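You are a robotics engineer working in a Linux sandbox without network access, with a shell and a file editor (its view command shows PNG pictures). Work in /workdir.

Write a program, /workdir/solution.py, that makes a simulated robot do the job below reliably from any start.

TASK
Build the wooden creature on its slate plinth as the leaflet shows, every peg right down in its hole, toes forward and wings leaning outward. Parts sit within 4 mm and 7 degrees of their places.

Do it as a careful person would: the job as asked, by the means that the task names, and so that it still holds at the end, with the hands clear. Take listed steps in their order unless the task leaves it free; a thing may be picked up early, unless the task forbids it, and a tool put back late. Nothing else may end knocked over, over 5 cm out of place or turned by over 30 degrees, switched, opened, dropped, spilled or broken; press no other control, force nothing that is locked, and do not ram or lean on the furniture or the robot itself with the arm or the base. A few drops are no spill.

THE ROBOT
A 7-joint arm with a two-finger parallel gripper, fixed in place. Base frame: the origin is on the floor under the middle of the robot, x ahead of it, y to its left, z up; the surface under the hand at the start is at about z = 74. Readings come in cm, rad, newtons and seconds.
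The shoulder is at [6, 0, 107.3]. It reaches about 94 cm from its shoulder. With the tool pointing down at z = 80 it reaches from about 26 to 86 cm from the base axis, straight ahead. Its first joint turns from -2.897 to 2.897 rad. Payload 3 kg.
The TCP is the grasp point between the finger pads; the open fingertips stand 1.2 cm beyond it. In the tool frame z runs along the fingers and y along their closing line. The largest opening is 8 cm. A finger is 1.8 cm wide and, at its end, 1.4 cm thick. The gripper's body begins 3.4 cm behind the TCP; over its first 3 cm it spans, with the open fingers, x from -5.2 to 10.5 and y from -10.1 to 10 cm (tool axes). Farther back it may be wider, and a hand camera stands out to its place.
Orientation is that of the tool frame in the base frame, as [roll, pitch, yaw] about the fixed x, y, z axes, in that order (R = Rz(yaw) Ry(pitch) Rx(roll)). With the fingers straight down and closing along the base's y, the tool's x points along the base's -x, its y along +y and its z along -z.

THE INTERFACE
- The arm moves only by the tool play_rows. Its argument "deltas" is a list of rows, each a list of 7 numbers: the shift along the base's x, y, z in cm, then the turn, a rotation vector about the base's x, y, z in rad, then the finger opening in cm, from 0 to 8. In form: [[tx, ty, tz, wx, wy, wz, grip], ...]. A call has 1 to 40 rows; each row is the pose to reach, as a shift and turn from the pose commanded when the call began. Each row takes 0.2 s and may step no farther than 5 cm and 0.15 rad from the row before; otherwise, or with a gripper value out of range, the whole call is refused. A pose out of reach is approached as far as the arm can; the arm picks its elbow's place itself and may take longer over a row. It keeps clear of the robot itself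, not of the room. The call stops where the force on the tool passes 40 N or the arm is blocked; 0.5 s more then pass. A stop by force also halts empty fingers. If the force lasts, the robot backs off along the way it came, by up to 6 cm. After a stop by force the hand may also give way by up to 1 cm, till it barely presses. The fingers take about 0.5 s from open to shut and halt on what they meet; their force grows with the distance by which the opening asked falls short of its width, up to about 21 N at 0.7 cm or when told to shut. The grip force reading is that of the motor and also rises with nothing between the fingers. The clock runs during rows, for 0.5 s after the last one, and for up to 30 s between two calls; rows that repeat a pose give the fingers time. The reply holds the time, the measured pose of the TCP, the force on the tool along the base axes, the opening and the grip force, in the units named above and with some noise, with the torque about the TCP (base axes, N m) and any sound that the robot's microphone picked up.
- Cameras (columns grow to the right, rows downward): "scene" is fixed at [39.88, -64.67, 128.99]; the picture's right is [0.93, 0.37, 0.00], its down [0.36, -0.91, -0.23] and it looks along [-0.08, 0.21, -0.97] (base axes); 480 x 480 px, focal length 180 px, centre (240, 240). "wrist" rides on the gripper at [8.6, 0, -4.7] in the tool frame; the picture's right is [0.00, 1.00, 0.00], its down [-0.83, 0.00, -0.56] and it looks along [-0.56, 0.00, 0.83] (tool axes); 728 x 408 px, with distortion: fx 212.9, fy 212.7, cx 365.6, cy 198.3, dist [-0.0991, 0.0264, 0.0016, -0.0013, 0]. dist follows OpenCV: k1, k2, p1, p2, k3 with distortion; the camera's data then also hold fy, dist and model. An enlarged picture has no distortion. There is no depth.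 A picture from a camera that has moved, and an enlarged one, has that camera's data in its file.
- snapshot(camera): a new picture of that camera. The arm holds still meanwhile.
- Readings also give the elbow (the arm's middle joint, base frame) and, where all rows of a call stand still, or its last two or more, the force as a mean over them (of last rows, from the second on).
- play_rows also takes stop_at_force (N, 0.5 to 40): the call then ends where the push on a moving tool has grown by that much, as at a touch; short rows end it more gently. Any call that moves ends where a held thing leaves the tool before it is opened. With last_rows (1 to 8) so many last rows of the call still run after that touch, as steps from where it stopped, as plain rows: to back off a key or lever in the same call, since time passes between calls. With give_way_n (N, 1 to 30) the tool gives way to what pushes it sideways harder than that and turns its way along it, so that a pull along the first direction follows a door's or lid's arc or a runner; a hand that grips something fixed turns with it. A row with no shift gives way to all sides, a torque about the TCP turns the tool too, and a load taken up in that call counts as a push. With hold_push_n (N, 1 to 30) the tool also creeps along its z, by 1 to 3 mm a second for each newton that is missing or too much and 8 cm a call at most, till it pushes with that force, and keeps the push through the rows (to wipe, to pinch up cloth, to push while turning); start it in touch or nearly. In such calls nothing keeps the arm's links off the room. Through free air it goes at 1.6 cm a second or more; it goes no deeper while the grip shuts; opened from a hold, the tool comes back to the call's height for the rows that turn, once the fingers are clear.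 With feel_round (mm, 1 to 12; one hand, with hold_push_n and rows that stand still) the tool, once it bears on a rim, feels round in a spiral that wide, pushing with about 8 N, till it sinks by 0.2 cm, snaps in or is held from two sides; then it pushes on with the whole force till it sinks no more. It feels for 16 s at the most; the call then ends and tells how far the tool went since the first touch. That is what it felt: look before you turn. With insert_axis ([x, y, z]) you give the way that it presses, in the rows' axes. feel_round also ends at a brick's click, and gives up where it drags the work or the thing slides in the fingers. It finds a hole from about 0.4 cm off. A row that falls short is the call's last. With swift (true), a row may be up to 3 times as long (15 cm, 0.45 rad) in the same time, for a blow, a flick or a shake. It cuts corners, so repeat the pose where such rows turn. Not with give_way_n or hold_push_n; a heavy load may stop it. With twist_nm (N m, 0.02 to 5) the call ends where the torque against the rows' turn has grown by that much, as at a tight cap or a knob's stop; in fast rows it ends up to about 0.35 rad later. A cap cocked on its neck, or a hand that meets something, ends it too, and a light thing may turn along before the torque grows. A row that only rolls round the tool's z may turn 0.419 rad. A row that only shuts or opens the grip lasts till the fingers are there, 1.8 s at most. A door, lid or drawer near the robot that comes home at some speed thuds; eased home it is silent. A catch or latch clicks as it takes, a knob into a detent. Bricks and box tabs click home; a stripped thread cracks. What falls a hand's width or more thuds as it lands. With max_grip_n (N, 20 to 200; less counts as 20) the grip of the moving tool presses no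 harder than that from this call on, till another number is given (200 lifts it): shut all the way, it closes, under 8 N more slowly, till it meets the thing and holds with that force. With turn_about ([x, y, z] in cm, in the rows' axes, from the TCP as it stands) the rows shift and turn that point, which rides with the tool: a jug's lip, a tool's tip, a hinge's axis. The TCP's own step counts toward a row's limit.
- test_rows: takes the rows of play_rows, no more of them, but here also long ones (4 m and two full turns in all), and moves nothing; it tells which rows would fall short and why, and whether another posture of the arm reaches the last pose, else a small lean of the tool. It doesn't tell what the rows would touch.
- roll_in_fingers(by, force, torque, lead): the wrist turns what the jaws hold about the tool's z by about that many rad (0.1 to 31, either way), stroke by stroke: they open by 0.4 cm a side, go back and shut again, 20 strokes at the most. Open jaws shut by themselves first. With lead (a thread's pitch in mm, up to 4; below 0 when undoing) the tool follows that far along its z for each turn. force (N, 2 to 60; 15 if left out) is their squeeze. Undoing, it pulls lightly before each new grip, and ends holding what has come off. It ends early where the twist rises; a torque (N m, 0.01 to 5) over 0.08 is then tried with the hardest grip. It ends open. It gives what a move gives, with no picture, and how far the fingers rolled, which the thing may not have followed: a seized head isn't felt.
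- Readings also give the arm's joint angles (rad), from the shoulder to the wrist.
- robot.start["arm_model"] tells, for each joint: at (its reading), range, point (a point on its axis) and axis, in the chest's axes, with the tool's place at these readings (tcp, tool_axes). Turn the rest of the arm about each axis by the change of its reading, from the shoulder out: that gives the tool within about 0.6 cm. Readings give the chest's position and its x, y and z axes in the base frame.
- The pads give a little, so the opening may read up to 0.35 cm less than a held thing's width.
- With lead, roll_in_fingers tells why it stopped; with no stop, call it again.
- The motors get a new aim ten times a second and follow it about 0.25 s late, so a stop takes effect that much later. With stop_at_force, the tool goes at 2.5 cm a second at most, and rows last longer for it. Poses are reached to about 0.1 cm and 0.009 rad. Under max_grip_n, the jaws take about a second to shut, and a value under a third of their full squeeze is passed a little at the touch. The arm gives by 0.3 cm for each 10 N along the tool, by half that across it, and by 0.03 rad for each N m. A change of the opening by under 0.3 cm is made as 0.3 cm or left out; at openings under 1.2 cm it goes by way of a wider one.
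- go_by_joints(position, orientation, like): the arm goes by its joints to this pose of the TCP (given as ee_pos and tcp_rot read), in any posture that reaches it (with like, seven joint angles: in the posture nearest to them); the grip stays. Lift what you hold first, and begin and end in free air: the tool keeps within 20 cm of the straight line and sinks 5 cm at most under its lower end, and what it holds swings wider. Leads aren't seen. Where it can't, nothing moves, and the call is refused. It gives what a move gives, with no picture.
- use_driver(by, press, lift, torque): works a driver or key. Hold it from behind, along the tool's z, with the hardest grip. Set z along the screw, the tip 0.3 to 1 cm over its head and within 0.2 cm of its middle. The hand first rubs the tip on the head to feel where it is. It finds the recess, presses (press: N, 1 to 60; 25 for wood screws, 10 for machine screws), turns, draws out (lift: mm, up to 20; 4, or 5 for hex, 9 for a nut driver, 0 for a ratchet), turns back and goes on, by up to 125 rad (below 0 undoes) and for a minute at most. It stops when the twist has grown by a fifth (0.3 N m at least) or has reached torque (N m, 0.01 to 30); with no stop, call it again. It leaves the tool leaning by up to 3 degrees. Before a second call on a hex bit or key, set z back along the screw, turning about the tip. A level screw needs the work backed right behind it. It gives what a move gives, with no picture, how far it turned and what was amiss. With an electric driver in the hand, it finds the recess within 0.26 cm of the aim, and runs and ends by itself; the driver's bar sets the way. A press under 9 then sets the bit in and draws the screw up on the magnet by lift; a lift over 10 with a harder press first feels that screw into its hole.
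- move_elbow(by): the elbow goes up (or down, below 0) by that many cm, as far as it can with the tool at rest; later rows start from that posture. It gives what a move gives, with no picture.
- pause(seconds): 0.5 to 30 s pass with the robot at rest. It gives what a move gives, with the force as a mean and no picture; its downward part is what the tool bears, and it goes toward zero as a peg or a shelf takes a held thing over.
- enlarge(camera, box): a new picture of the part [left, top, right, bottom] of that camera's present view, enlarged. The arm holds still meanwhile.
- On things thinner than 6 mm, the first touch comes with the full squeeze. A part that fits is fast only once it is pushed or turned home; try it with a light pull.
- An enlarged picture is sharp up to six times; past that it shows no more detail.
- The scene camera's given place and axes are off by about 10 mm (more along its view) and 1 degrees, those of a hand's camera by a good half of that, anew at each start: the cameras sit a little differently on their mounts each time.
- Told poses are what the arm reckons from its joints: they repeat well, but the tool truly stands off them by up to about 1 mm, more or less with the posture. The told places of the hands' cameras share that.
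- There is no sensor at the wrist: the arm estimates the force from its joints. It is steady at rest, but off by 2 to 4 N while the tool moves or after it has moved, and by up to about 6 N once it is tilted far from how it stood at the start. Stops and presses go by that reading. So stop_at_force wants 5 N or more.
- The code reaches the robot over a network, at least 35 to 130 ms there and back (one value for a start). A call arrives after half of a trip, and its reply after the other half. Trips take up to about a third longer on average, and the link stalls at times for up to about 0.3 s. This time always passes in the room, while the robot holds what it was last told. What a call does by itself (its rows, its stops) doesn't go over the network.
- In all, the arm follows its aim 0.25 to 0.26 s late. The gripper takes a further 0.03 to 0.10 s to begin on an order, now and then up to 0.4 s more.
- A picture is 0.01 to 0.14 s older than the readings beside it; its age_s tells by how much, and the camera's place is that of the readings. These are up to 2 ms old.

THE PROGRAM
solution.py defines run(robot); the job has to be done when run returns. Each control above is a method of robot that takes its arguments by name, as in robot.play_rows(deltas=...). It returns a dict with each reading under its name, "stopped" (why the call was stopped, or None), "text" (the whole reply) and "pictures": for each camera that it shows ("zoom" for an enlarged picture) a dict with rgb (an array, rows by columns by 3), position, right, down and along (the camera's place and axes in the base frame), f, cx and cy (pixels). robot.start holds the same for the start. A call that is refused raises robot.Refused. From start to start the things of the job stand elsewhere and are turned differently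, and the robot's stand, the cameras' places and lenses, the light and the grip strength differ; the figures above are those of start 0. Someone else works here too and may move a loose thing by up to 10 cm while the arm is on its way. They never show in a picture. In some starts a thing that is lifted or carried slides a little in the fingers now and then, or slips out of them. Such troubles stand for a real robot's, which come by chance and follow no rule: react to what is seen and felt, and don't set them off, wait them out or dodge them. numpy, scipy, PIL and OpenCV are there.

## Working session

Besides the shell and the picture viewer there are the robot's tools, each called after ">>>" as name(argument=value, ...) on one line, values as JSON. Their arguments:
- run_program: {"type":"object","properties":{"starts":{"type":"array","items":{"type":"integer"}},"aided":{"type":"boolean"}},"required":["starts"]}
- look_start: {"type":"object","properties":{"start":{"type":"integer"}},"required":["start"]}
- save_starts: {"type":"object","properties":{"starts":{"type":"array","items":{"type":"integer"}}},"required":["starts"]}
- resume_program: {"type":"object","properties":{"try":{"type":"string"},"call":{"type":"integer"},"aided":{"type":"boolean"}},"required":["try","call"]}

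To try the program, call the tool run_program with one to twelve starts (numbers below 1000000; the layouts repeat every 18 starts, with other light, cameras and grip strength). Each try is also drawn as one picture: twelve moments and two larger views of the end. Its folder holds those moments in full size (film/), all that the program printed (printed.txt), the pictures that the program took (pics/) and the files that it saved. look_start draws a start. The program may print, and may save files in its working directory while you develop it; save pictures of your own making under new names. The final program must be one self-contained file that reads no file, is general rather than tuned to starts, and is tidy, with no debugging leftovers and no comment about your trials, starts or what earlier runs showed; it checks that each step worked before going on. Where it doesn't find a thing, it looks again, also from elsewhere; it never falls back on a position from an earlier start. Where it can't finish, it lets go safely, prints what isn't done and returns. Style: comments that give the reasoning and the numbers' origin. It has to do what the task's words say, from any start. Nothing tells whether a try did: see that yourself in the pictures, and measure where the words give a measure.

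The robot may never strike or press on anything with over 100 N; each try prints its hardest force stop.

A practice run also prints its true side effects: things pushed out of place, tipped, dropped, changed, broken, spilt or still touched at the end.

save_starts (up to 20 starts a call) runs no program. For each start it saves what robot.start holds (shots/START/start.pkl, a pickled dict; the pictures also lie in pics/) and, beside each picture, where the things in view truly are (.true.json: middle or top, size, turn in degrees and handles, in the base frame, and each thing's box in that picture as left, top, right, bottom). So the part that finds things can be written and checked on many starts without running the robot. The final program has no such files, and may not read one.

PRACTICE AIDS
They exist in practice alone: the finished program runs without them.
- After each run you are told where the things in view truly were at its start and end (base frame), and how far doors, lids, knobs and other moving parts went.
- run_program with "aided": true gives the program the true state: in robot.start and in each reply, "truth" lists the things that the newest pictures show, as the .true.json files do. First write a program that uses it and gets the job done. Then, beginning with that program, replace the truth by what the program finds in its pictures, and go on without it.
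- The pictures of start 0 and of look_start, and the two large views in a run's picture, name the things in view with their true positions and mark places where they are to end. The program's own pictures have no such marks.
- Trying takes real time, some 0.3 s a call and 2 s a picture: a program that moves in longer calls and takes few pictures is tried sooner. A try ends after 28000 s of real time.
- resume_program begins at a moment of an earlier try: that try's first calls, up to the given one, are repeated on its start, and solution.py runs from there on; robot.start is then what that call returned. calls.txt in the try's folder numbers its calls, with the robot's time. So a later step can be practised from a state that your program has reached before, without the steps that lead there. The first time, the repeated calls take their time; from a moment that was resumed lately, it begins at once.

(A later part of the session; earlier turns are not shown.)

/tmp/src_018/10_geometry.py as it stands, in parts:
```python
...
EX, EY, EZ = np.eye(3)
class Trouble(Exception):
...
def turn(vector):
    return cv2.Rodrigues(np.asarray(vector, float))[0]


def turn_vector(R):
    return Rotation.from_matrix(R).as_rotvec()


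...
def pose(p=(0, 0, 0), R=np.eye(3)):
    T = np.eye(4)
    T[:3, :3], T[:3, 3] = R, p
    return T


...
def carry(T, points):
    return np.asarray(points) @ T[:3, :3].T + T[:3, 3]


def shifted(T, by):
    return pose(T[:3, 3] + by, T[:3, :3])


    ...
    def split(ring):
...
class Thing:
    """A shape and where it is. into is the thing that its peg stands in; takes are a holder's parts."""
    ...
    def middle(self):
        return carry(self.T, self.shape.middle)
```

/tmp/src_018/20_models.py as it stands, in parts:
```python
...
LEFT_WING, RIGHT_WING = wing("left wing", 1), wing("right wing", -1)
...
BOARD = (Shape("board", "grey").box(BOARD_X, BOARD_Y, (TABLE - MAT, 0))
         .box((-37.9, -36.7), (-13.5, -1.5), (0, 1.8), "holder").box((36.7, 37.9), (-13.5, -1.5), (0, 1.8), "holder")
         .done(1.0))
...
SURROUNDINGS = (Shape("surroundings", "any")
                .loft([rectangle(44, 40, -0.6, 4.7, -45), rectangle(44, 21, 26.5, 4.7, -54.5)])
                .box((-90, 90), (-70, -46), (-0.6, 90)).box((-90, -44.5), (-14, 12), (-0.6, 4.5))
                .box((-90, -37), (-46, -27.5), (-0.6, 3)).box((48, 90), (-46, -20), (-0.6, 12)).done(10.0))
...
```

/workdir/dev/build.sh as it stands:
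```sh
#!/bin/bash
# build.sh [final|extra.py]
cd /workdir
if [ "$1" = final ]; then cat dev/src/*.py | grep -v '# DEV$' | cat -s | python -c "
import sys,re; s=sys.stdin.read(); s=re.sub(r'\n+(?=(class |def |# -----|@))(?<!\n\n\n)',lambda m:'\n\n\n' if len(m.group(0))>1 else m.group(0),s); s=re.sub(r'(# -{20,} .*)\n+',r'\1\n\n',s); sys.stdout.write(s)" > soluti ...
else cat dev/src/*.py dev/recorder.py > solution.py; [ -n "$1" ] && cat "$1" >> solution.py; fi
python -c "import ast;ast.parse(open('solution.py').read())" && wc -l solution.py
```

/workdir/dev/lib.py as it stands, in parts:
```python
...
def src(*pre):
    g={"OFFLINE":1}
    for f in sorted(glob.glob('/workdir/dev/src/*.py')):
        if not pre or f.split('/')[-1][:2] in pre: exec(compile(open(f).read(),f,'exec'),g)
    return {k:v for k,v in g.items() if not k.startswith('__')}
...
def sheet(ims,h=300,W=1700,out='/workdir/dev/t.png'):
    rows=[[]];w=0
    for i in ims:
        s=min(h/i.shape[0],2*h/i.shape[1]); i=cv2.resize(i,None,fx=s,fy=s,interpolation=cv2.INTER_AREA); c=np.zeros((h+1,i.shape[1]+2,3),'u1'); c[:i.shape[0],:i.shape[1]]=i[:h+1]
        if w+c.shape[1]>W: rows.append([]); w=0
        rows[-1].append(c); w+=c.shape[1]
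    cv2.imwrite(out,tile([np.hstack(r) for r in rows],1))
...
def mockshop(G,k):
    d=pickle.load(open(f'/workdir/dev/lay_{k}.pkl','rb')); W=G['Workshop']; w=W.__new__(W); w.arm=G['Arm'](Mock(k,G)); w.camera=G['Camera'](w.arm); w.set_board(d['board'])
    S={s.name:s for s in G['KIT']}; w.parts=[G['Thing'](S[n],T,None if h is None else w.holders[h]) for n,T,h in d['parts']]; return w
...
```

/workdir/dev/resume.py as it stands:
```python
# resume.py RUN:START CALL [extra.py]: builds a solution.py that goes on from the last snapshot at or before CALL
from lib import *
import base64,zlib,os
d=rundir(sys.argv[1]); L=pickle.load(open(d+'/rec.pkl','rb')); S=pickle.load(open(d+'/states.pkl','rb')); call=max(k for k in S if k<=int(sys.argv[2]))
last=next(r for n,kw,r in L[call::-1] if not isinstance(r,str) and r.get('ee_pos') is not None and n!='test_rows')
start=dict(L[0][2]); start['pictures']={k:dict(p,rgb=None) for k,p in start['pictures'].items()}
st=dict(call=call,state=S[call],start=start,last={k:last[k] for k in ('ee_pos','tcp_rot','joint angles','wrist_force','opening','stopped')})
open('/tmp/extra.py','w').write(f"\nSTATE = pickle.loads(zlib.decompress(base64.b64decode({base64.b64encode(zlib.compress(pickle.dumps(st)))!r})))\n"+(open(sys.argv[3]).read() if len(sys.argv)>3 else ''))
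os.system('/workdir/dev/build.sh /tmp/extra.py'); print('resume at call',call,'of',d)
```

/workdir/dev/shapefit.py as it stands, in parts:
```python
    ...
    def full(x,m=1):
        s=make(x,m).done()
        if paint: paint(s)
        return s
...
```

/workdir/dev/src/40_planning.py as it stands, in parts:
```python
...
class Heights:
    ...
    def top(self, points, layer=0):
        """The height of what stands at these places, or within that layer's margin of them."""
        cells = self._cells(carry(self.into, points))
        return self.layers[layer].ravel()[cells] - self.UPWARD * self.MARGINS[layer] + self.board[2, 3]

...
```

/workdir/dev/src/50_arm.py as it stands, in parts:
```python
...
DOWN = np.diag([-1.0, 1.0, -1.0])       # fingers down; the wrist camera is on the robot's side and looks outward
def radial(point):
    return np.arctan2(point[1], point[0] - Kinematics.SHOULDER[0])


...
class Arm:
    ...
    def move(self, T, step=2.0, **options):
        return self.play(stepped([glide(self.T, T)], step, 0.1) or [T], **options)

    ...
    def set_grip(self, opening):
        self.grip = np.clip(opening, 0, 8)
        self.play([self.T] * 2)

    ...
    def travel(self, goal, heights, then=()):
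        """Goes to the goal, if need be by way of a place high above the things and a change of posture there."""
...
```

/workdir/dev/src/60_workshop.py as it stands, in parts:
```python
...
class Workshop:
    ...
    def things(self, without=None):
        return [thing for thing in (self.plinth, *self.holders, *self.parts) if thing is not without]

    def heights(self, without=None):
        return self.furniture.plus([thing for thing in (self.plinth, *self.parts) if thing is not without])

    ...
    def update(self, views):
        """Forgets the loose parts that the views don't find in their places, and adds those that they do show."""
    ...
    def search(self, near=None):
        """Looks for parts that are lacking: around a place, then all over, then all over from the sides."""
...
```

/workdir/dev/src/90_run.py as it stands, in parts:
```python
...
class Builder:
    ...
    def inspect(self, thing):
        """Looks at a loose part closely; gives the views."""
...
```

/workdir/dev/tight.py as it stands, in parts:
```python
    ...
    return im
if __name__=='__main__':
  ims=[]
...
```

View /workdir/dev/t.png

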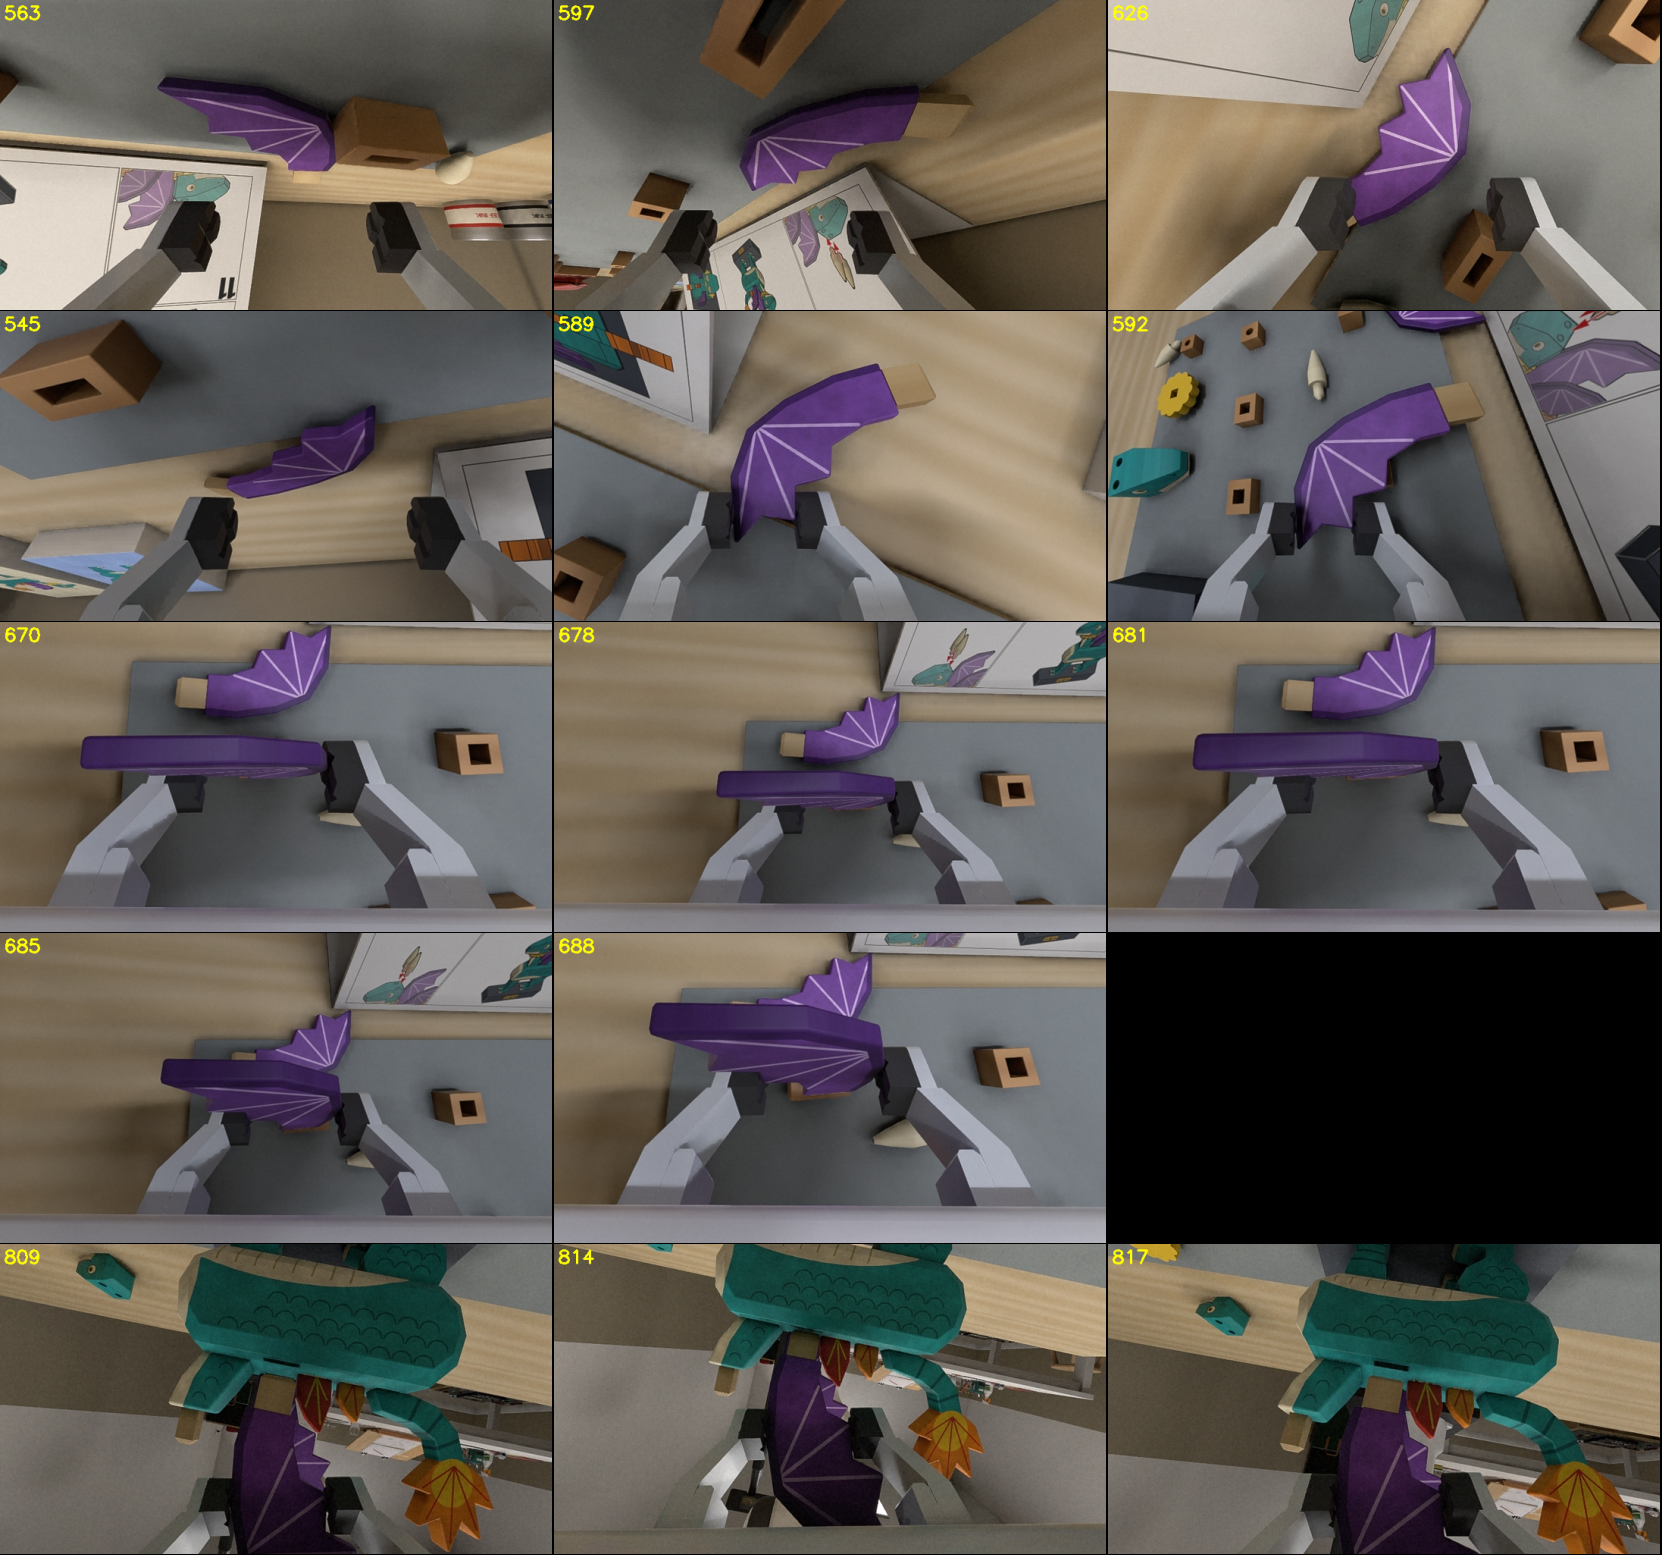

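```bash
cd /workdir/dev; sed -i 's/        im=np.full((330,560,3),255,.u1.)/        if not u.any(): continue\n&/' g1.py; OMP_NUM_THREADS=1 python g1.py 18:13 18:4 18:3 18:0 17:0 | tail -9 | cut -c1-200
```

```text
18:3 641 14.0 p-1 w4.9 g2.0 t13/16 c0.4   shut 4.73 4.89 [ 0.  -0.9 -0.9] 0.92 [([0.53, 0.68], [0.6, 1.18]), ([0.62, 0.75], [0.89, 1.18])]
18:3 677 8.9 p3 w4.2 g1.6 t37/38 c0.5/0   shut 4.16 4.23 [ 0.4  1.6 -0.5] 0.98 [([-0.9, 0.17], [0.16, 1.0]), ([-0.11, 0.93], [0.66, 1.2])]
18:3 766 9.8 p-1 w4.3 g1.2 t0/9 c0.1/0.   shut 4.12 4.26 [-0.2 -0.5 -0.6] 0.96 [([-0.61, 0.63], [0.12, 1.17]), ([-0.22, 0.87], [0.02, 1.19])]
18:3 799 5.8 p3 w4.2 g1.7 t54/52 c0.8/0   shut 4.14 4.23 [ 0.2 -1.5 -0.1] 0.08 [([-0.89, 1.18], [-0.88, 1.19]), ([-0.63, 1.16], [-0.56, 1.18])]
18:0 589 13.5 p-1 w4.3 g1.2 t0/3 c0.2/0   shut 4.16 4.25 [-0.5 -0.7  1.5] 0.91 [([-0.05, 0.7], [0.24, 1.19]), ([-0.33, 0.78], [0.9, 1.2])]
18:0 620 9.4 p3 w4.2 g1.6 t37/38 c0.4/0   shut 4.16 4.23 [-0.7 -1.3  2.6] 0.09 [([-0.9, 1.1], [-0.84, 1.15]), ([-0.87, 1.17], [-0.86, 1.18])]
18:0 698 13.0 p-1 w1.9 g1.9 t16/22 c0.3   shut 1.72 1.91 [-0.3 -0.7  3.2] 0.96 [([-0.72, 0.87], [-0.24, 1.19]), ([-0.77, 0.97], [-0.46, 1.19])]
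17:0 594 6.9 p3 w4.2 g1.8 t2/76 c0.4/2.   shut 4.2 4.23 [ 0.4 -0.5  0.5] 0.91 [([-0.58, 0.68], [0.3, 1.2]), ([0.31, 0.83], [0.89, 1.19])]
17:0 633 10.7 p-1 w1.9 g1.9 t16/22 c0.3   shut 1.72 1.91 [ 0.2 -1.2  2.3] 0.92 [([0.44, 0.97], [0.76, 1.19]), ([0.18, 0.86], [0.7, 1.19])]
```

View /workdir/dev/t.png

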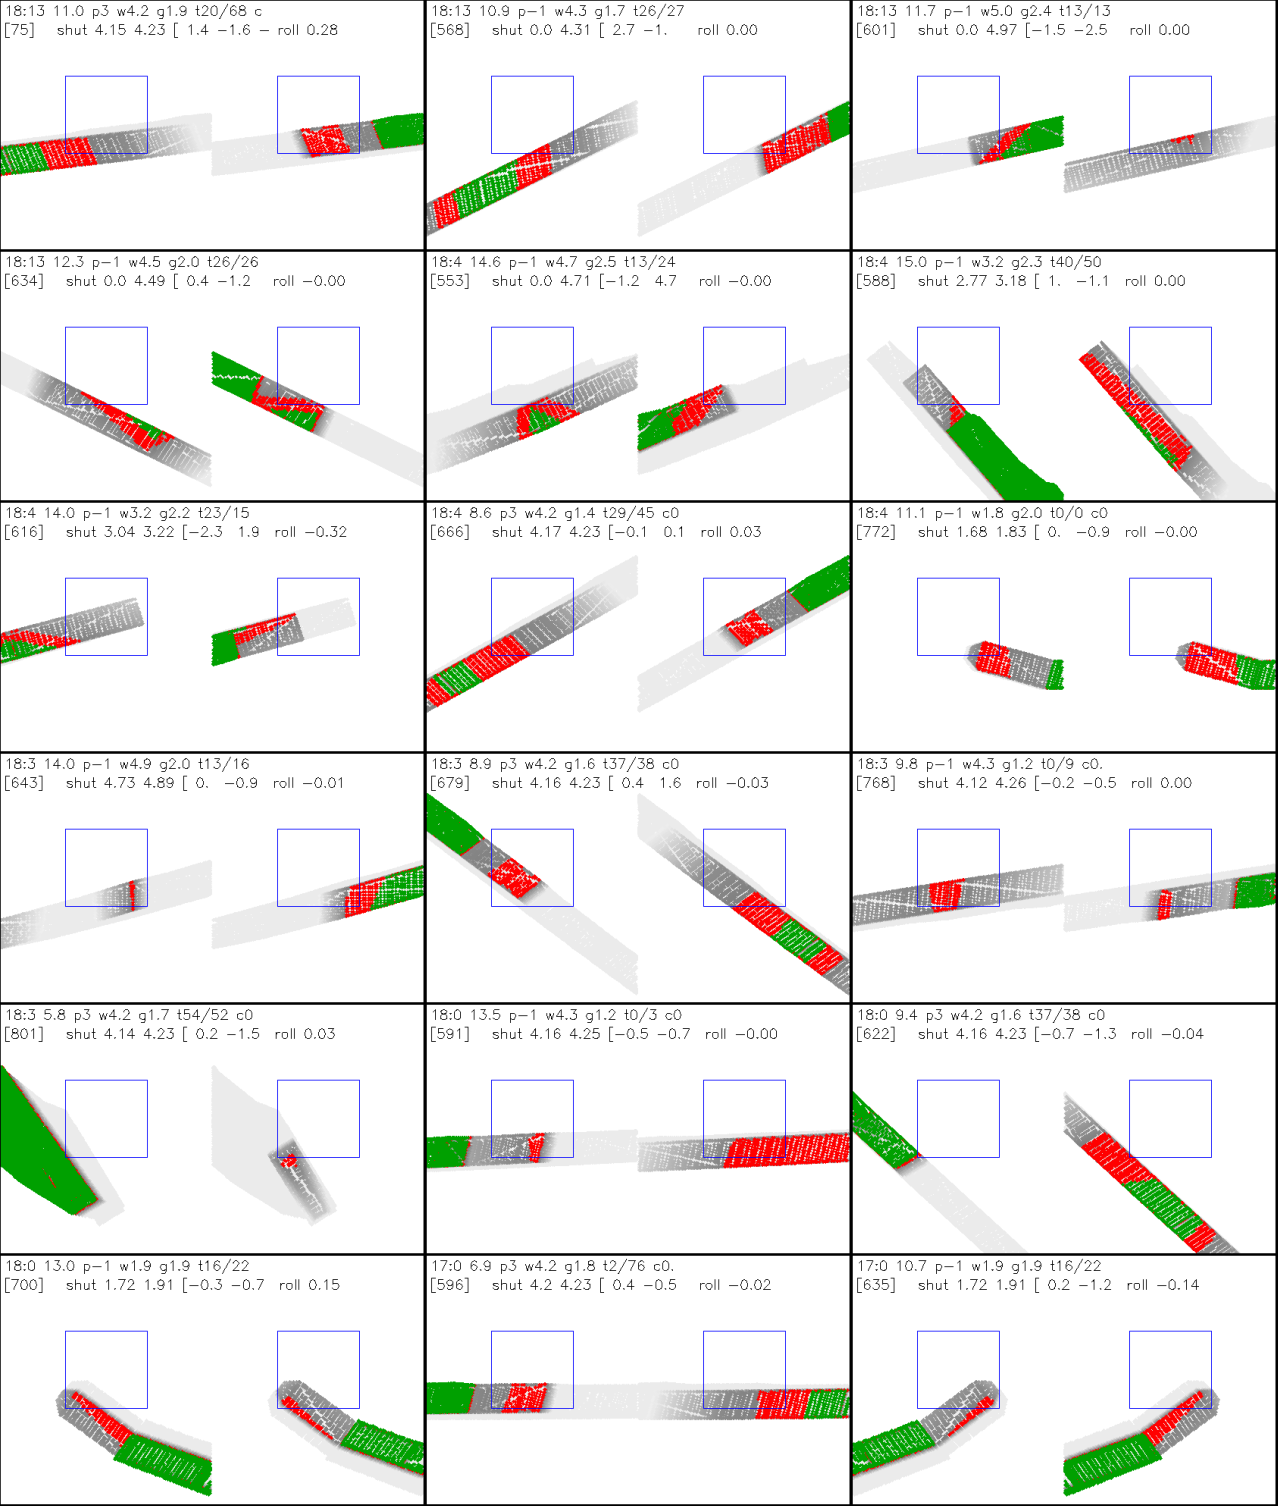

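```bash
cd /workdir/dev; cat > top.py <<'EOF'
# top.py "K:name"...: plan view round a part (x of the base to the top)
from lib import *
G=src(); globals().update(G); ims=[]
COL=dict(teal=(140,140,0),purple=(160,40,120),peg=(120,180,220),holder=(50,90,150),grey=(150,150,150),cream=(200,230,240),yellow=(0,220,240),red=(0,0,220),orange=(0,130,250),any=(90,90,90),pale=(200,230,240))
def plan_view(w,c,half=14,sc=16):
    im=np.full((2*half*sc,2*half*sc,3),(170,205,225),'u1'); P=[]
    for t in [Thing(BOARD,w.board),Thing(SURROUNDINGS,w.board),*w.things()]:
        for p,col in t.shape.pieces: X=carry(t.T,p); P.append((X[:,2].max() if t.shape is not SURROUNDINGS else 0,X,col))
    px=lambda X:np.int32(np.c_[c[1]-X[:,1],c[0]-X[:,0]]*sc+half*sc)
    for z,X,col in sorted(P,key=lambda p:p[0]): cv2.fillConvexPoly(im,cv2.convexHull(px(X)),COL[col])
    d=c[:2]-(6,0); d=d/np.linalg.norm(d); a=px(np.array([np.r_[c[:2]-d*8,0],np.r_[c[:2]-d*12,0]])); cv2.arrowedLine(im,tuple(a[0]),tuple(a[1]),(0,0,0),2)
    return im,px
if __name__=='__main__':
  for a in sys.argv[1:]:
    k,name=a.split(':'); w=mockshop(G,int(k))
    for t in w.parts:
        if t.shape.name.endswith(name):
            r=np.linalg.norm(t.middle[:2]-(6,0))
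            if name=='horn' and r<75: continue
            im,px=plan_view(w,t.middle,12,12); z=carry(t.T,t.shape.corners)[:,2]
            cv2.putText(im,f'{k} {t.shape.name[:5]} r{r:.0f} z{z.min():.1f}-{z.max():.1f}',(5,20),0,.55,(0,0,0),2); ims.append(im)
  sheet(ims,h=240)
EOF
OMP_NUM_THREADS=1 python top.py $(for k in 0 1 2 3 4 5 6 7 8 9 12 13 14 15 16 17; do echo $k:wing; done) 8:horn 1:horn 17:horn 1:front\ leg
```

```text
(no output)
```

View /workdir/dev/t.png

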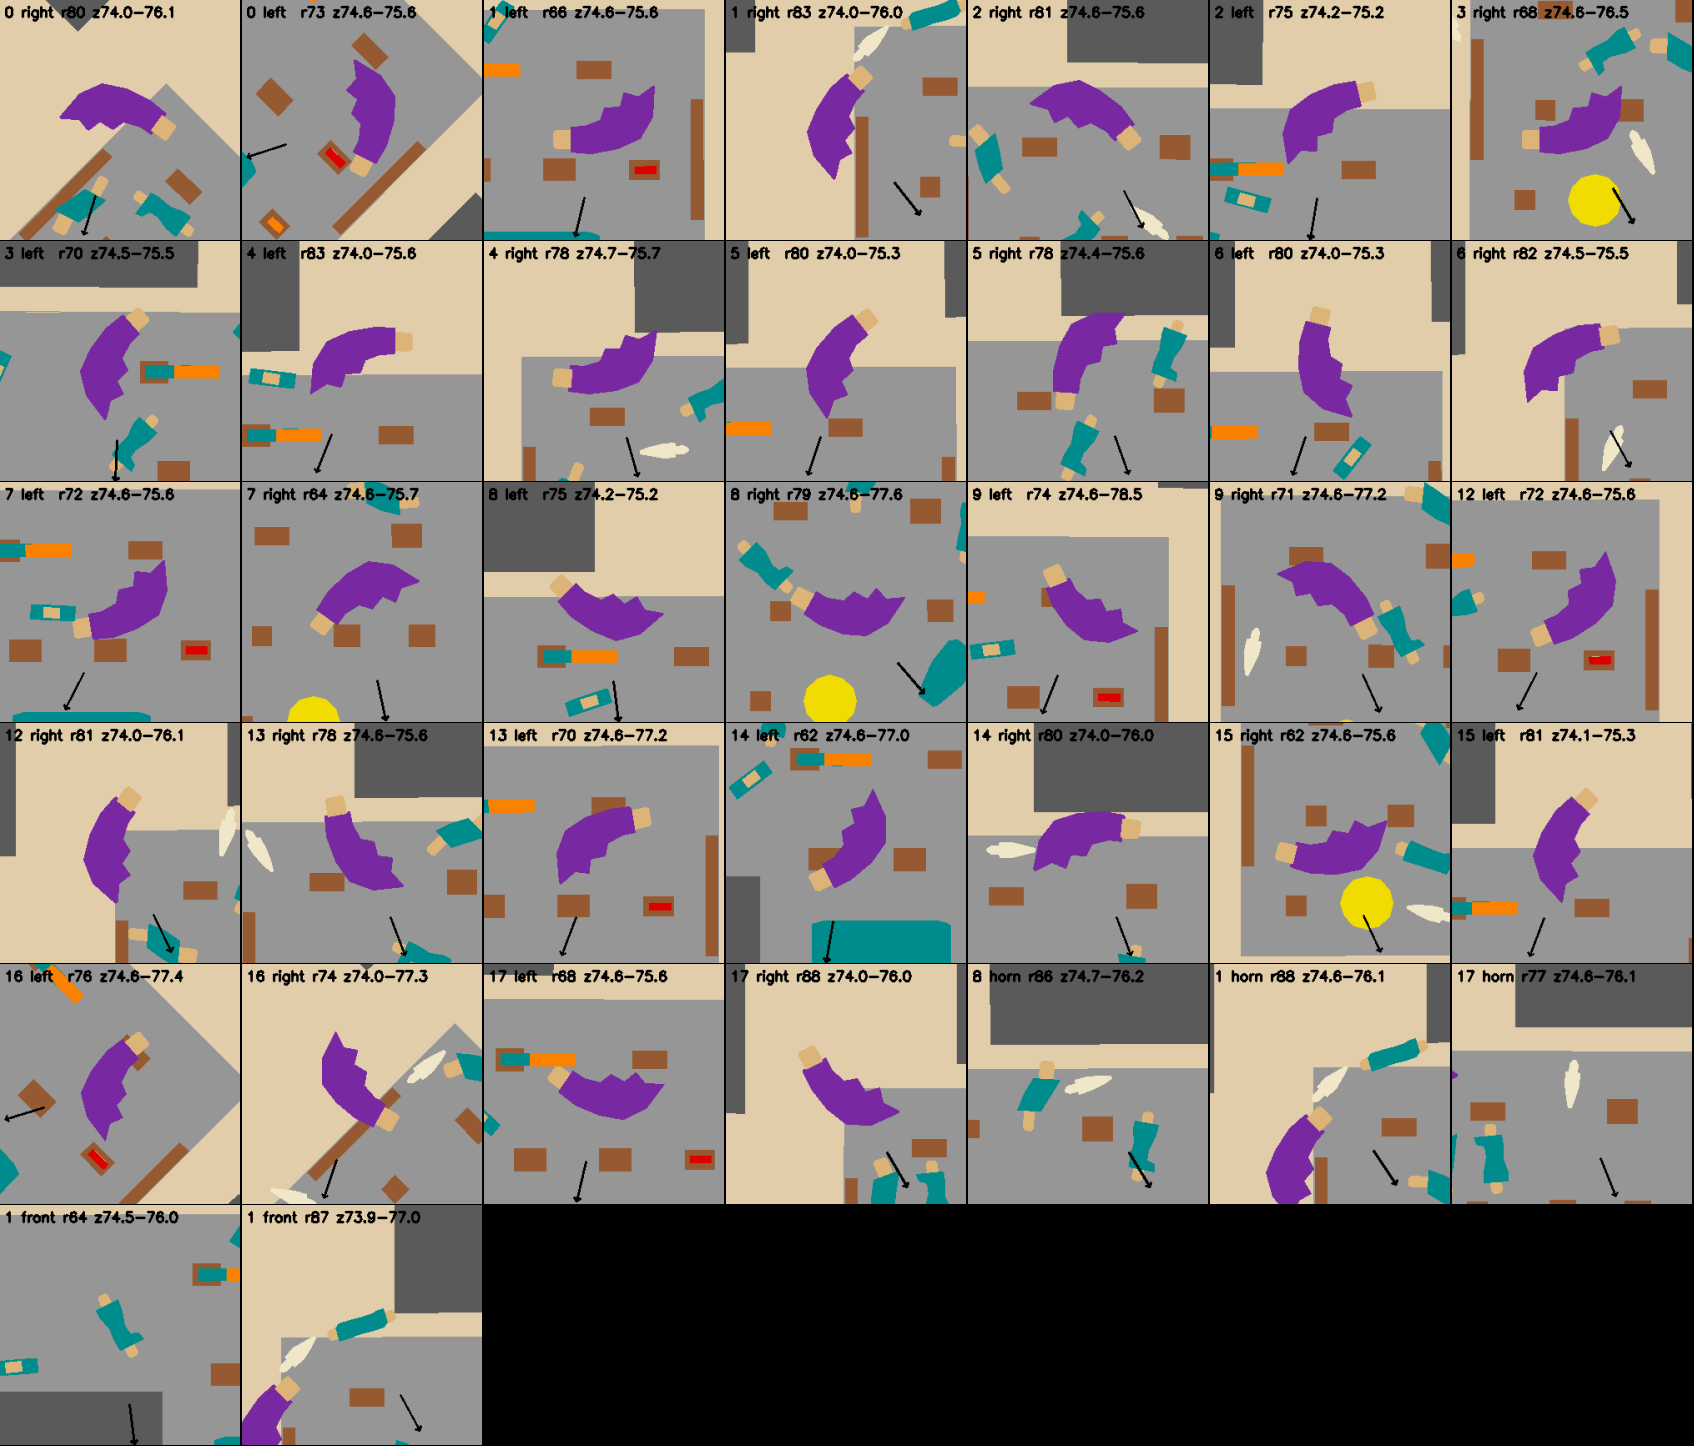

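```bash
cd /workdir/dev; cat > /tmp/x1.py <<'EOF'
def resumed(b):
    shop, arm = b.shop, b.arm
    t = next(p for p in shop.parts if p.shape is RIGHT_WING)
    for way, tilt, push in (((-1.5, -3.5, 0), 0.35, 4), ((-3, 0.5, 0), 0.6, 4), ((3, 0, 0), 0.2, 6), ((4, 0, 0), 0.35, 4), ((-5, 0, 0), 0.35, 4)):
        b.inspect(t); before = t.T
        c = carry(t.T, t.shape.centre_of_mass); c[2] = shop.heights().top(c[None])[0]
        R = turn(radial(c) * EZ) @ turn(-tilt * EY) @ DOWN
        tips = np.array([(x, 0, 1.2) for x in (-.9, .9)]); tip = tips[np.argmin((tips @ R.T)[:, 2])]
        tool = pose(c - R @ tip, R); print('tool z', R[:, 2].round(2))
        arm.set_grip(0); arm.travel(shifted(tool, 2 * EZ), shop.heights(), [tool]); f0 = arm.force
        arm.move(shifted(tool, -0.3 * EZ), 0.15, stop_at_force=5); print('touch', (arm.T[:3, 3] - tool[:3, 3]).round(2), arm.force - f0, (arm.stopped or '')[:40])
        A = arm.T; arm.move(shifted(arm.T, way), 0.4, hold_push_n=push, insert_axis=[0, 0, -1], stop_at_force=12); print('dragged', (arm.T[:3, 3] - A[:3, 3]).round(2), arm.force - f0, (arm.stopped or '')[:80])
        t.T = shifted(t.T, (arm.T[:3, 3] - A[:3, 3]) * (1, 1, 0)); arm.move(shifted(arm.T, 4 * EZ), 0.5)
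        try: b.inspect(t)
        except Trouble as e: print(e); shop.search(t.middle); t = next(p for p in shop.parts if p.shape is RIGHT_WING)
        print('wing moved', (carry(t.T, t.shape.centre_of_mass) - carry(before, t.shape.centre_of_mass)).round(2), turn_vector(t.T[:3, :3] @ before[:3, :3].T).round(2))
EOF
python resume.py 18:13 559 /tmp/x1.py
```

```text
2206 solution.py
resume at call 547 of /workdir/runs/018_start13
```

>>> resume_program(try="018_start13", call=547)

```text
start 13: the program ran to its end; ended at 930 s after 173 calls; force stops 0; side effects: none; picture: runs/019_start13/film.png
truly, at the start (base frame, cm): slim front leg middle [68.7, 8.6, 75.3], turned -111.0 degrees; slim front leg middle [67.0, 21.8, 75.3], turned -28.0 degrees; big hind leg middle [67.1, -6.6, 78.0], turned 63.0 degrees; big hind leg middle [73.3, -2.8, 78.0], turned -144.0 degrees; creature body middle [56.0, -18.6, 77.1], turned -90.0 degrees; creature neck middle [79.7, 18.1, 75.8], turned -135.0 degrees; plumed tail middle [75.0, -13.8, 79.7], turned -90.0 degrees; red crest middle [65.0, -30.1, 77.1], turned -90.0 degrees; left wing middle [71.3, -24.5, 75.7], turned -170.0 degrees; right wing middle [78.9, 27.9, 75.1], turned -80.0 degrees; yellow ruff middle [56.0, 27.5, 75.9], turned -90.0 degrees; creature head middle [47.6, 34.3, 75.7], turned -176.0 degrees; cream horn middle [56.1, 39.7, 75.3], turned 91.0 degrees; slate plinth middle [58.5, 2.0, 75.9], turned -90.0 degrees
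truly, at the end (base frame, cm): slim front leg middle [57.0, 6.1, 79.4], turned -90.0 degrees; slim front leg middle [60.0, 6.1, 79.4], turned -90.0 degrees; big hind leg middle [60.0, -1.4, 79.4], turned -90.0 degrees; big hind leg middle [57.0, -1.4, 79.4], turned -89.0 degrees; creature body middle [58.5, 2.0, 84.3], turned -90.0 degrees; plumed tail middle [58.5, -5.7, 90.0], turned -90.0 degrees; left wing middle [55.7, 1.4, 89.8], turned -90.0 degrees; right wing middle [78.5, 27.5, 75.1], turned -80.0 degrees; yellow ruff middle [56.0, 27.5, 75.9], turned -90.0 degrees; creature head middle [47.6, 34.3, 75.7], turned -176.0 degrees; cream horn middle [56.1, 39.7, 75.3], turned 91.0 degrees; cream horn middle [78.1, 38.2, 75.3], turned -58.0 degrees; creature leaflet middle [93.5, 7.0, 87.3], turned -90.0 degrees; blue relief ink can middle [86.2, 68.0, 76.7], turned -90.0 degrees; red relief ink can middle [97.2, 62.0, 76.7], turned -90.0 degrees; model parts board middle [66.0, 2.0, 75.2], turned -90.0 degrees
tool z [ 0.32  0.13 -0.94]
touch [0.03 0.03 0.01] [-0.6  1.9  1.2] stopped in row 16: the force on the tool
dragged [-1.54 -3.43 -0.01] [-0.5  1.2  5.4] 
wing moved [-0.19 -0.42 -0.  ] [0. 0. 0.]
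tool z [ 0.53  0.21 -0.83]
touch [0.04 0.04 0.03] [-1.7 -0.1  1.3] stopped in row 16: the force on the tool
dragged [-1.1   0.14  0.16] [-5.   0.5  5.2] stopped in row 5: the force on the tool changed by as much as was asked; the com
wing moved [-0.07 -0.01  0.02] [-0. -0.  0.]
tool z [ 0.19  0.07 -0.98]
touch [0.07 0.04 0.04] [ 0.2  0.8 -0.2] stopped in row 16: the force on the tool
dragged [0.53 0.04 0.02] [-1.1 -0.7 -1.2] stopped in row 4: the force on the tool changed by as much as was asked; the com
wing moved [0.1  0.02 0.01] [-0.01 -0.   -0.  ]
tool z [ 0.32  0.12 -0.94]
touch [ 0.07 -0.    0.05] [ 1.7 -0.3  0.9] stopped in row 15: the force on the tool
dragged [ 2.64 -0.06 -0.01] [-1.1 -2.4  1.7] stopped in row 9: the force on the tool changed by as much as was asked; the com
wing moved [0.48 0.05 0.02] [-0.   -0.01 -0.  ]
tool z [ 0.32  0.12 -0.94]
touch [ 0.05 -0.02  0.03] [-0.2  2.5 -1. ] stopped in row 16: the force on the tool
dragged [-4.08 -0.16  0.  ] [-3.9 -1.8  5.9] stopped in row 13: the force on the tool changed by as much as was asked; the co
the right wing is not where it was
wing moved [-0.8  -0.02 -0.08] [-0.01 -0.01  0.  ]
left ['right wing', 'ruff', 'head', 'horn', 'horn'] []
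wall 147 cpu 8
```

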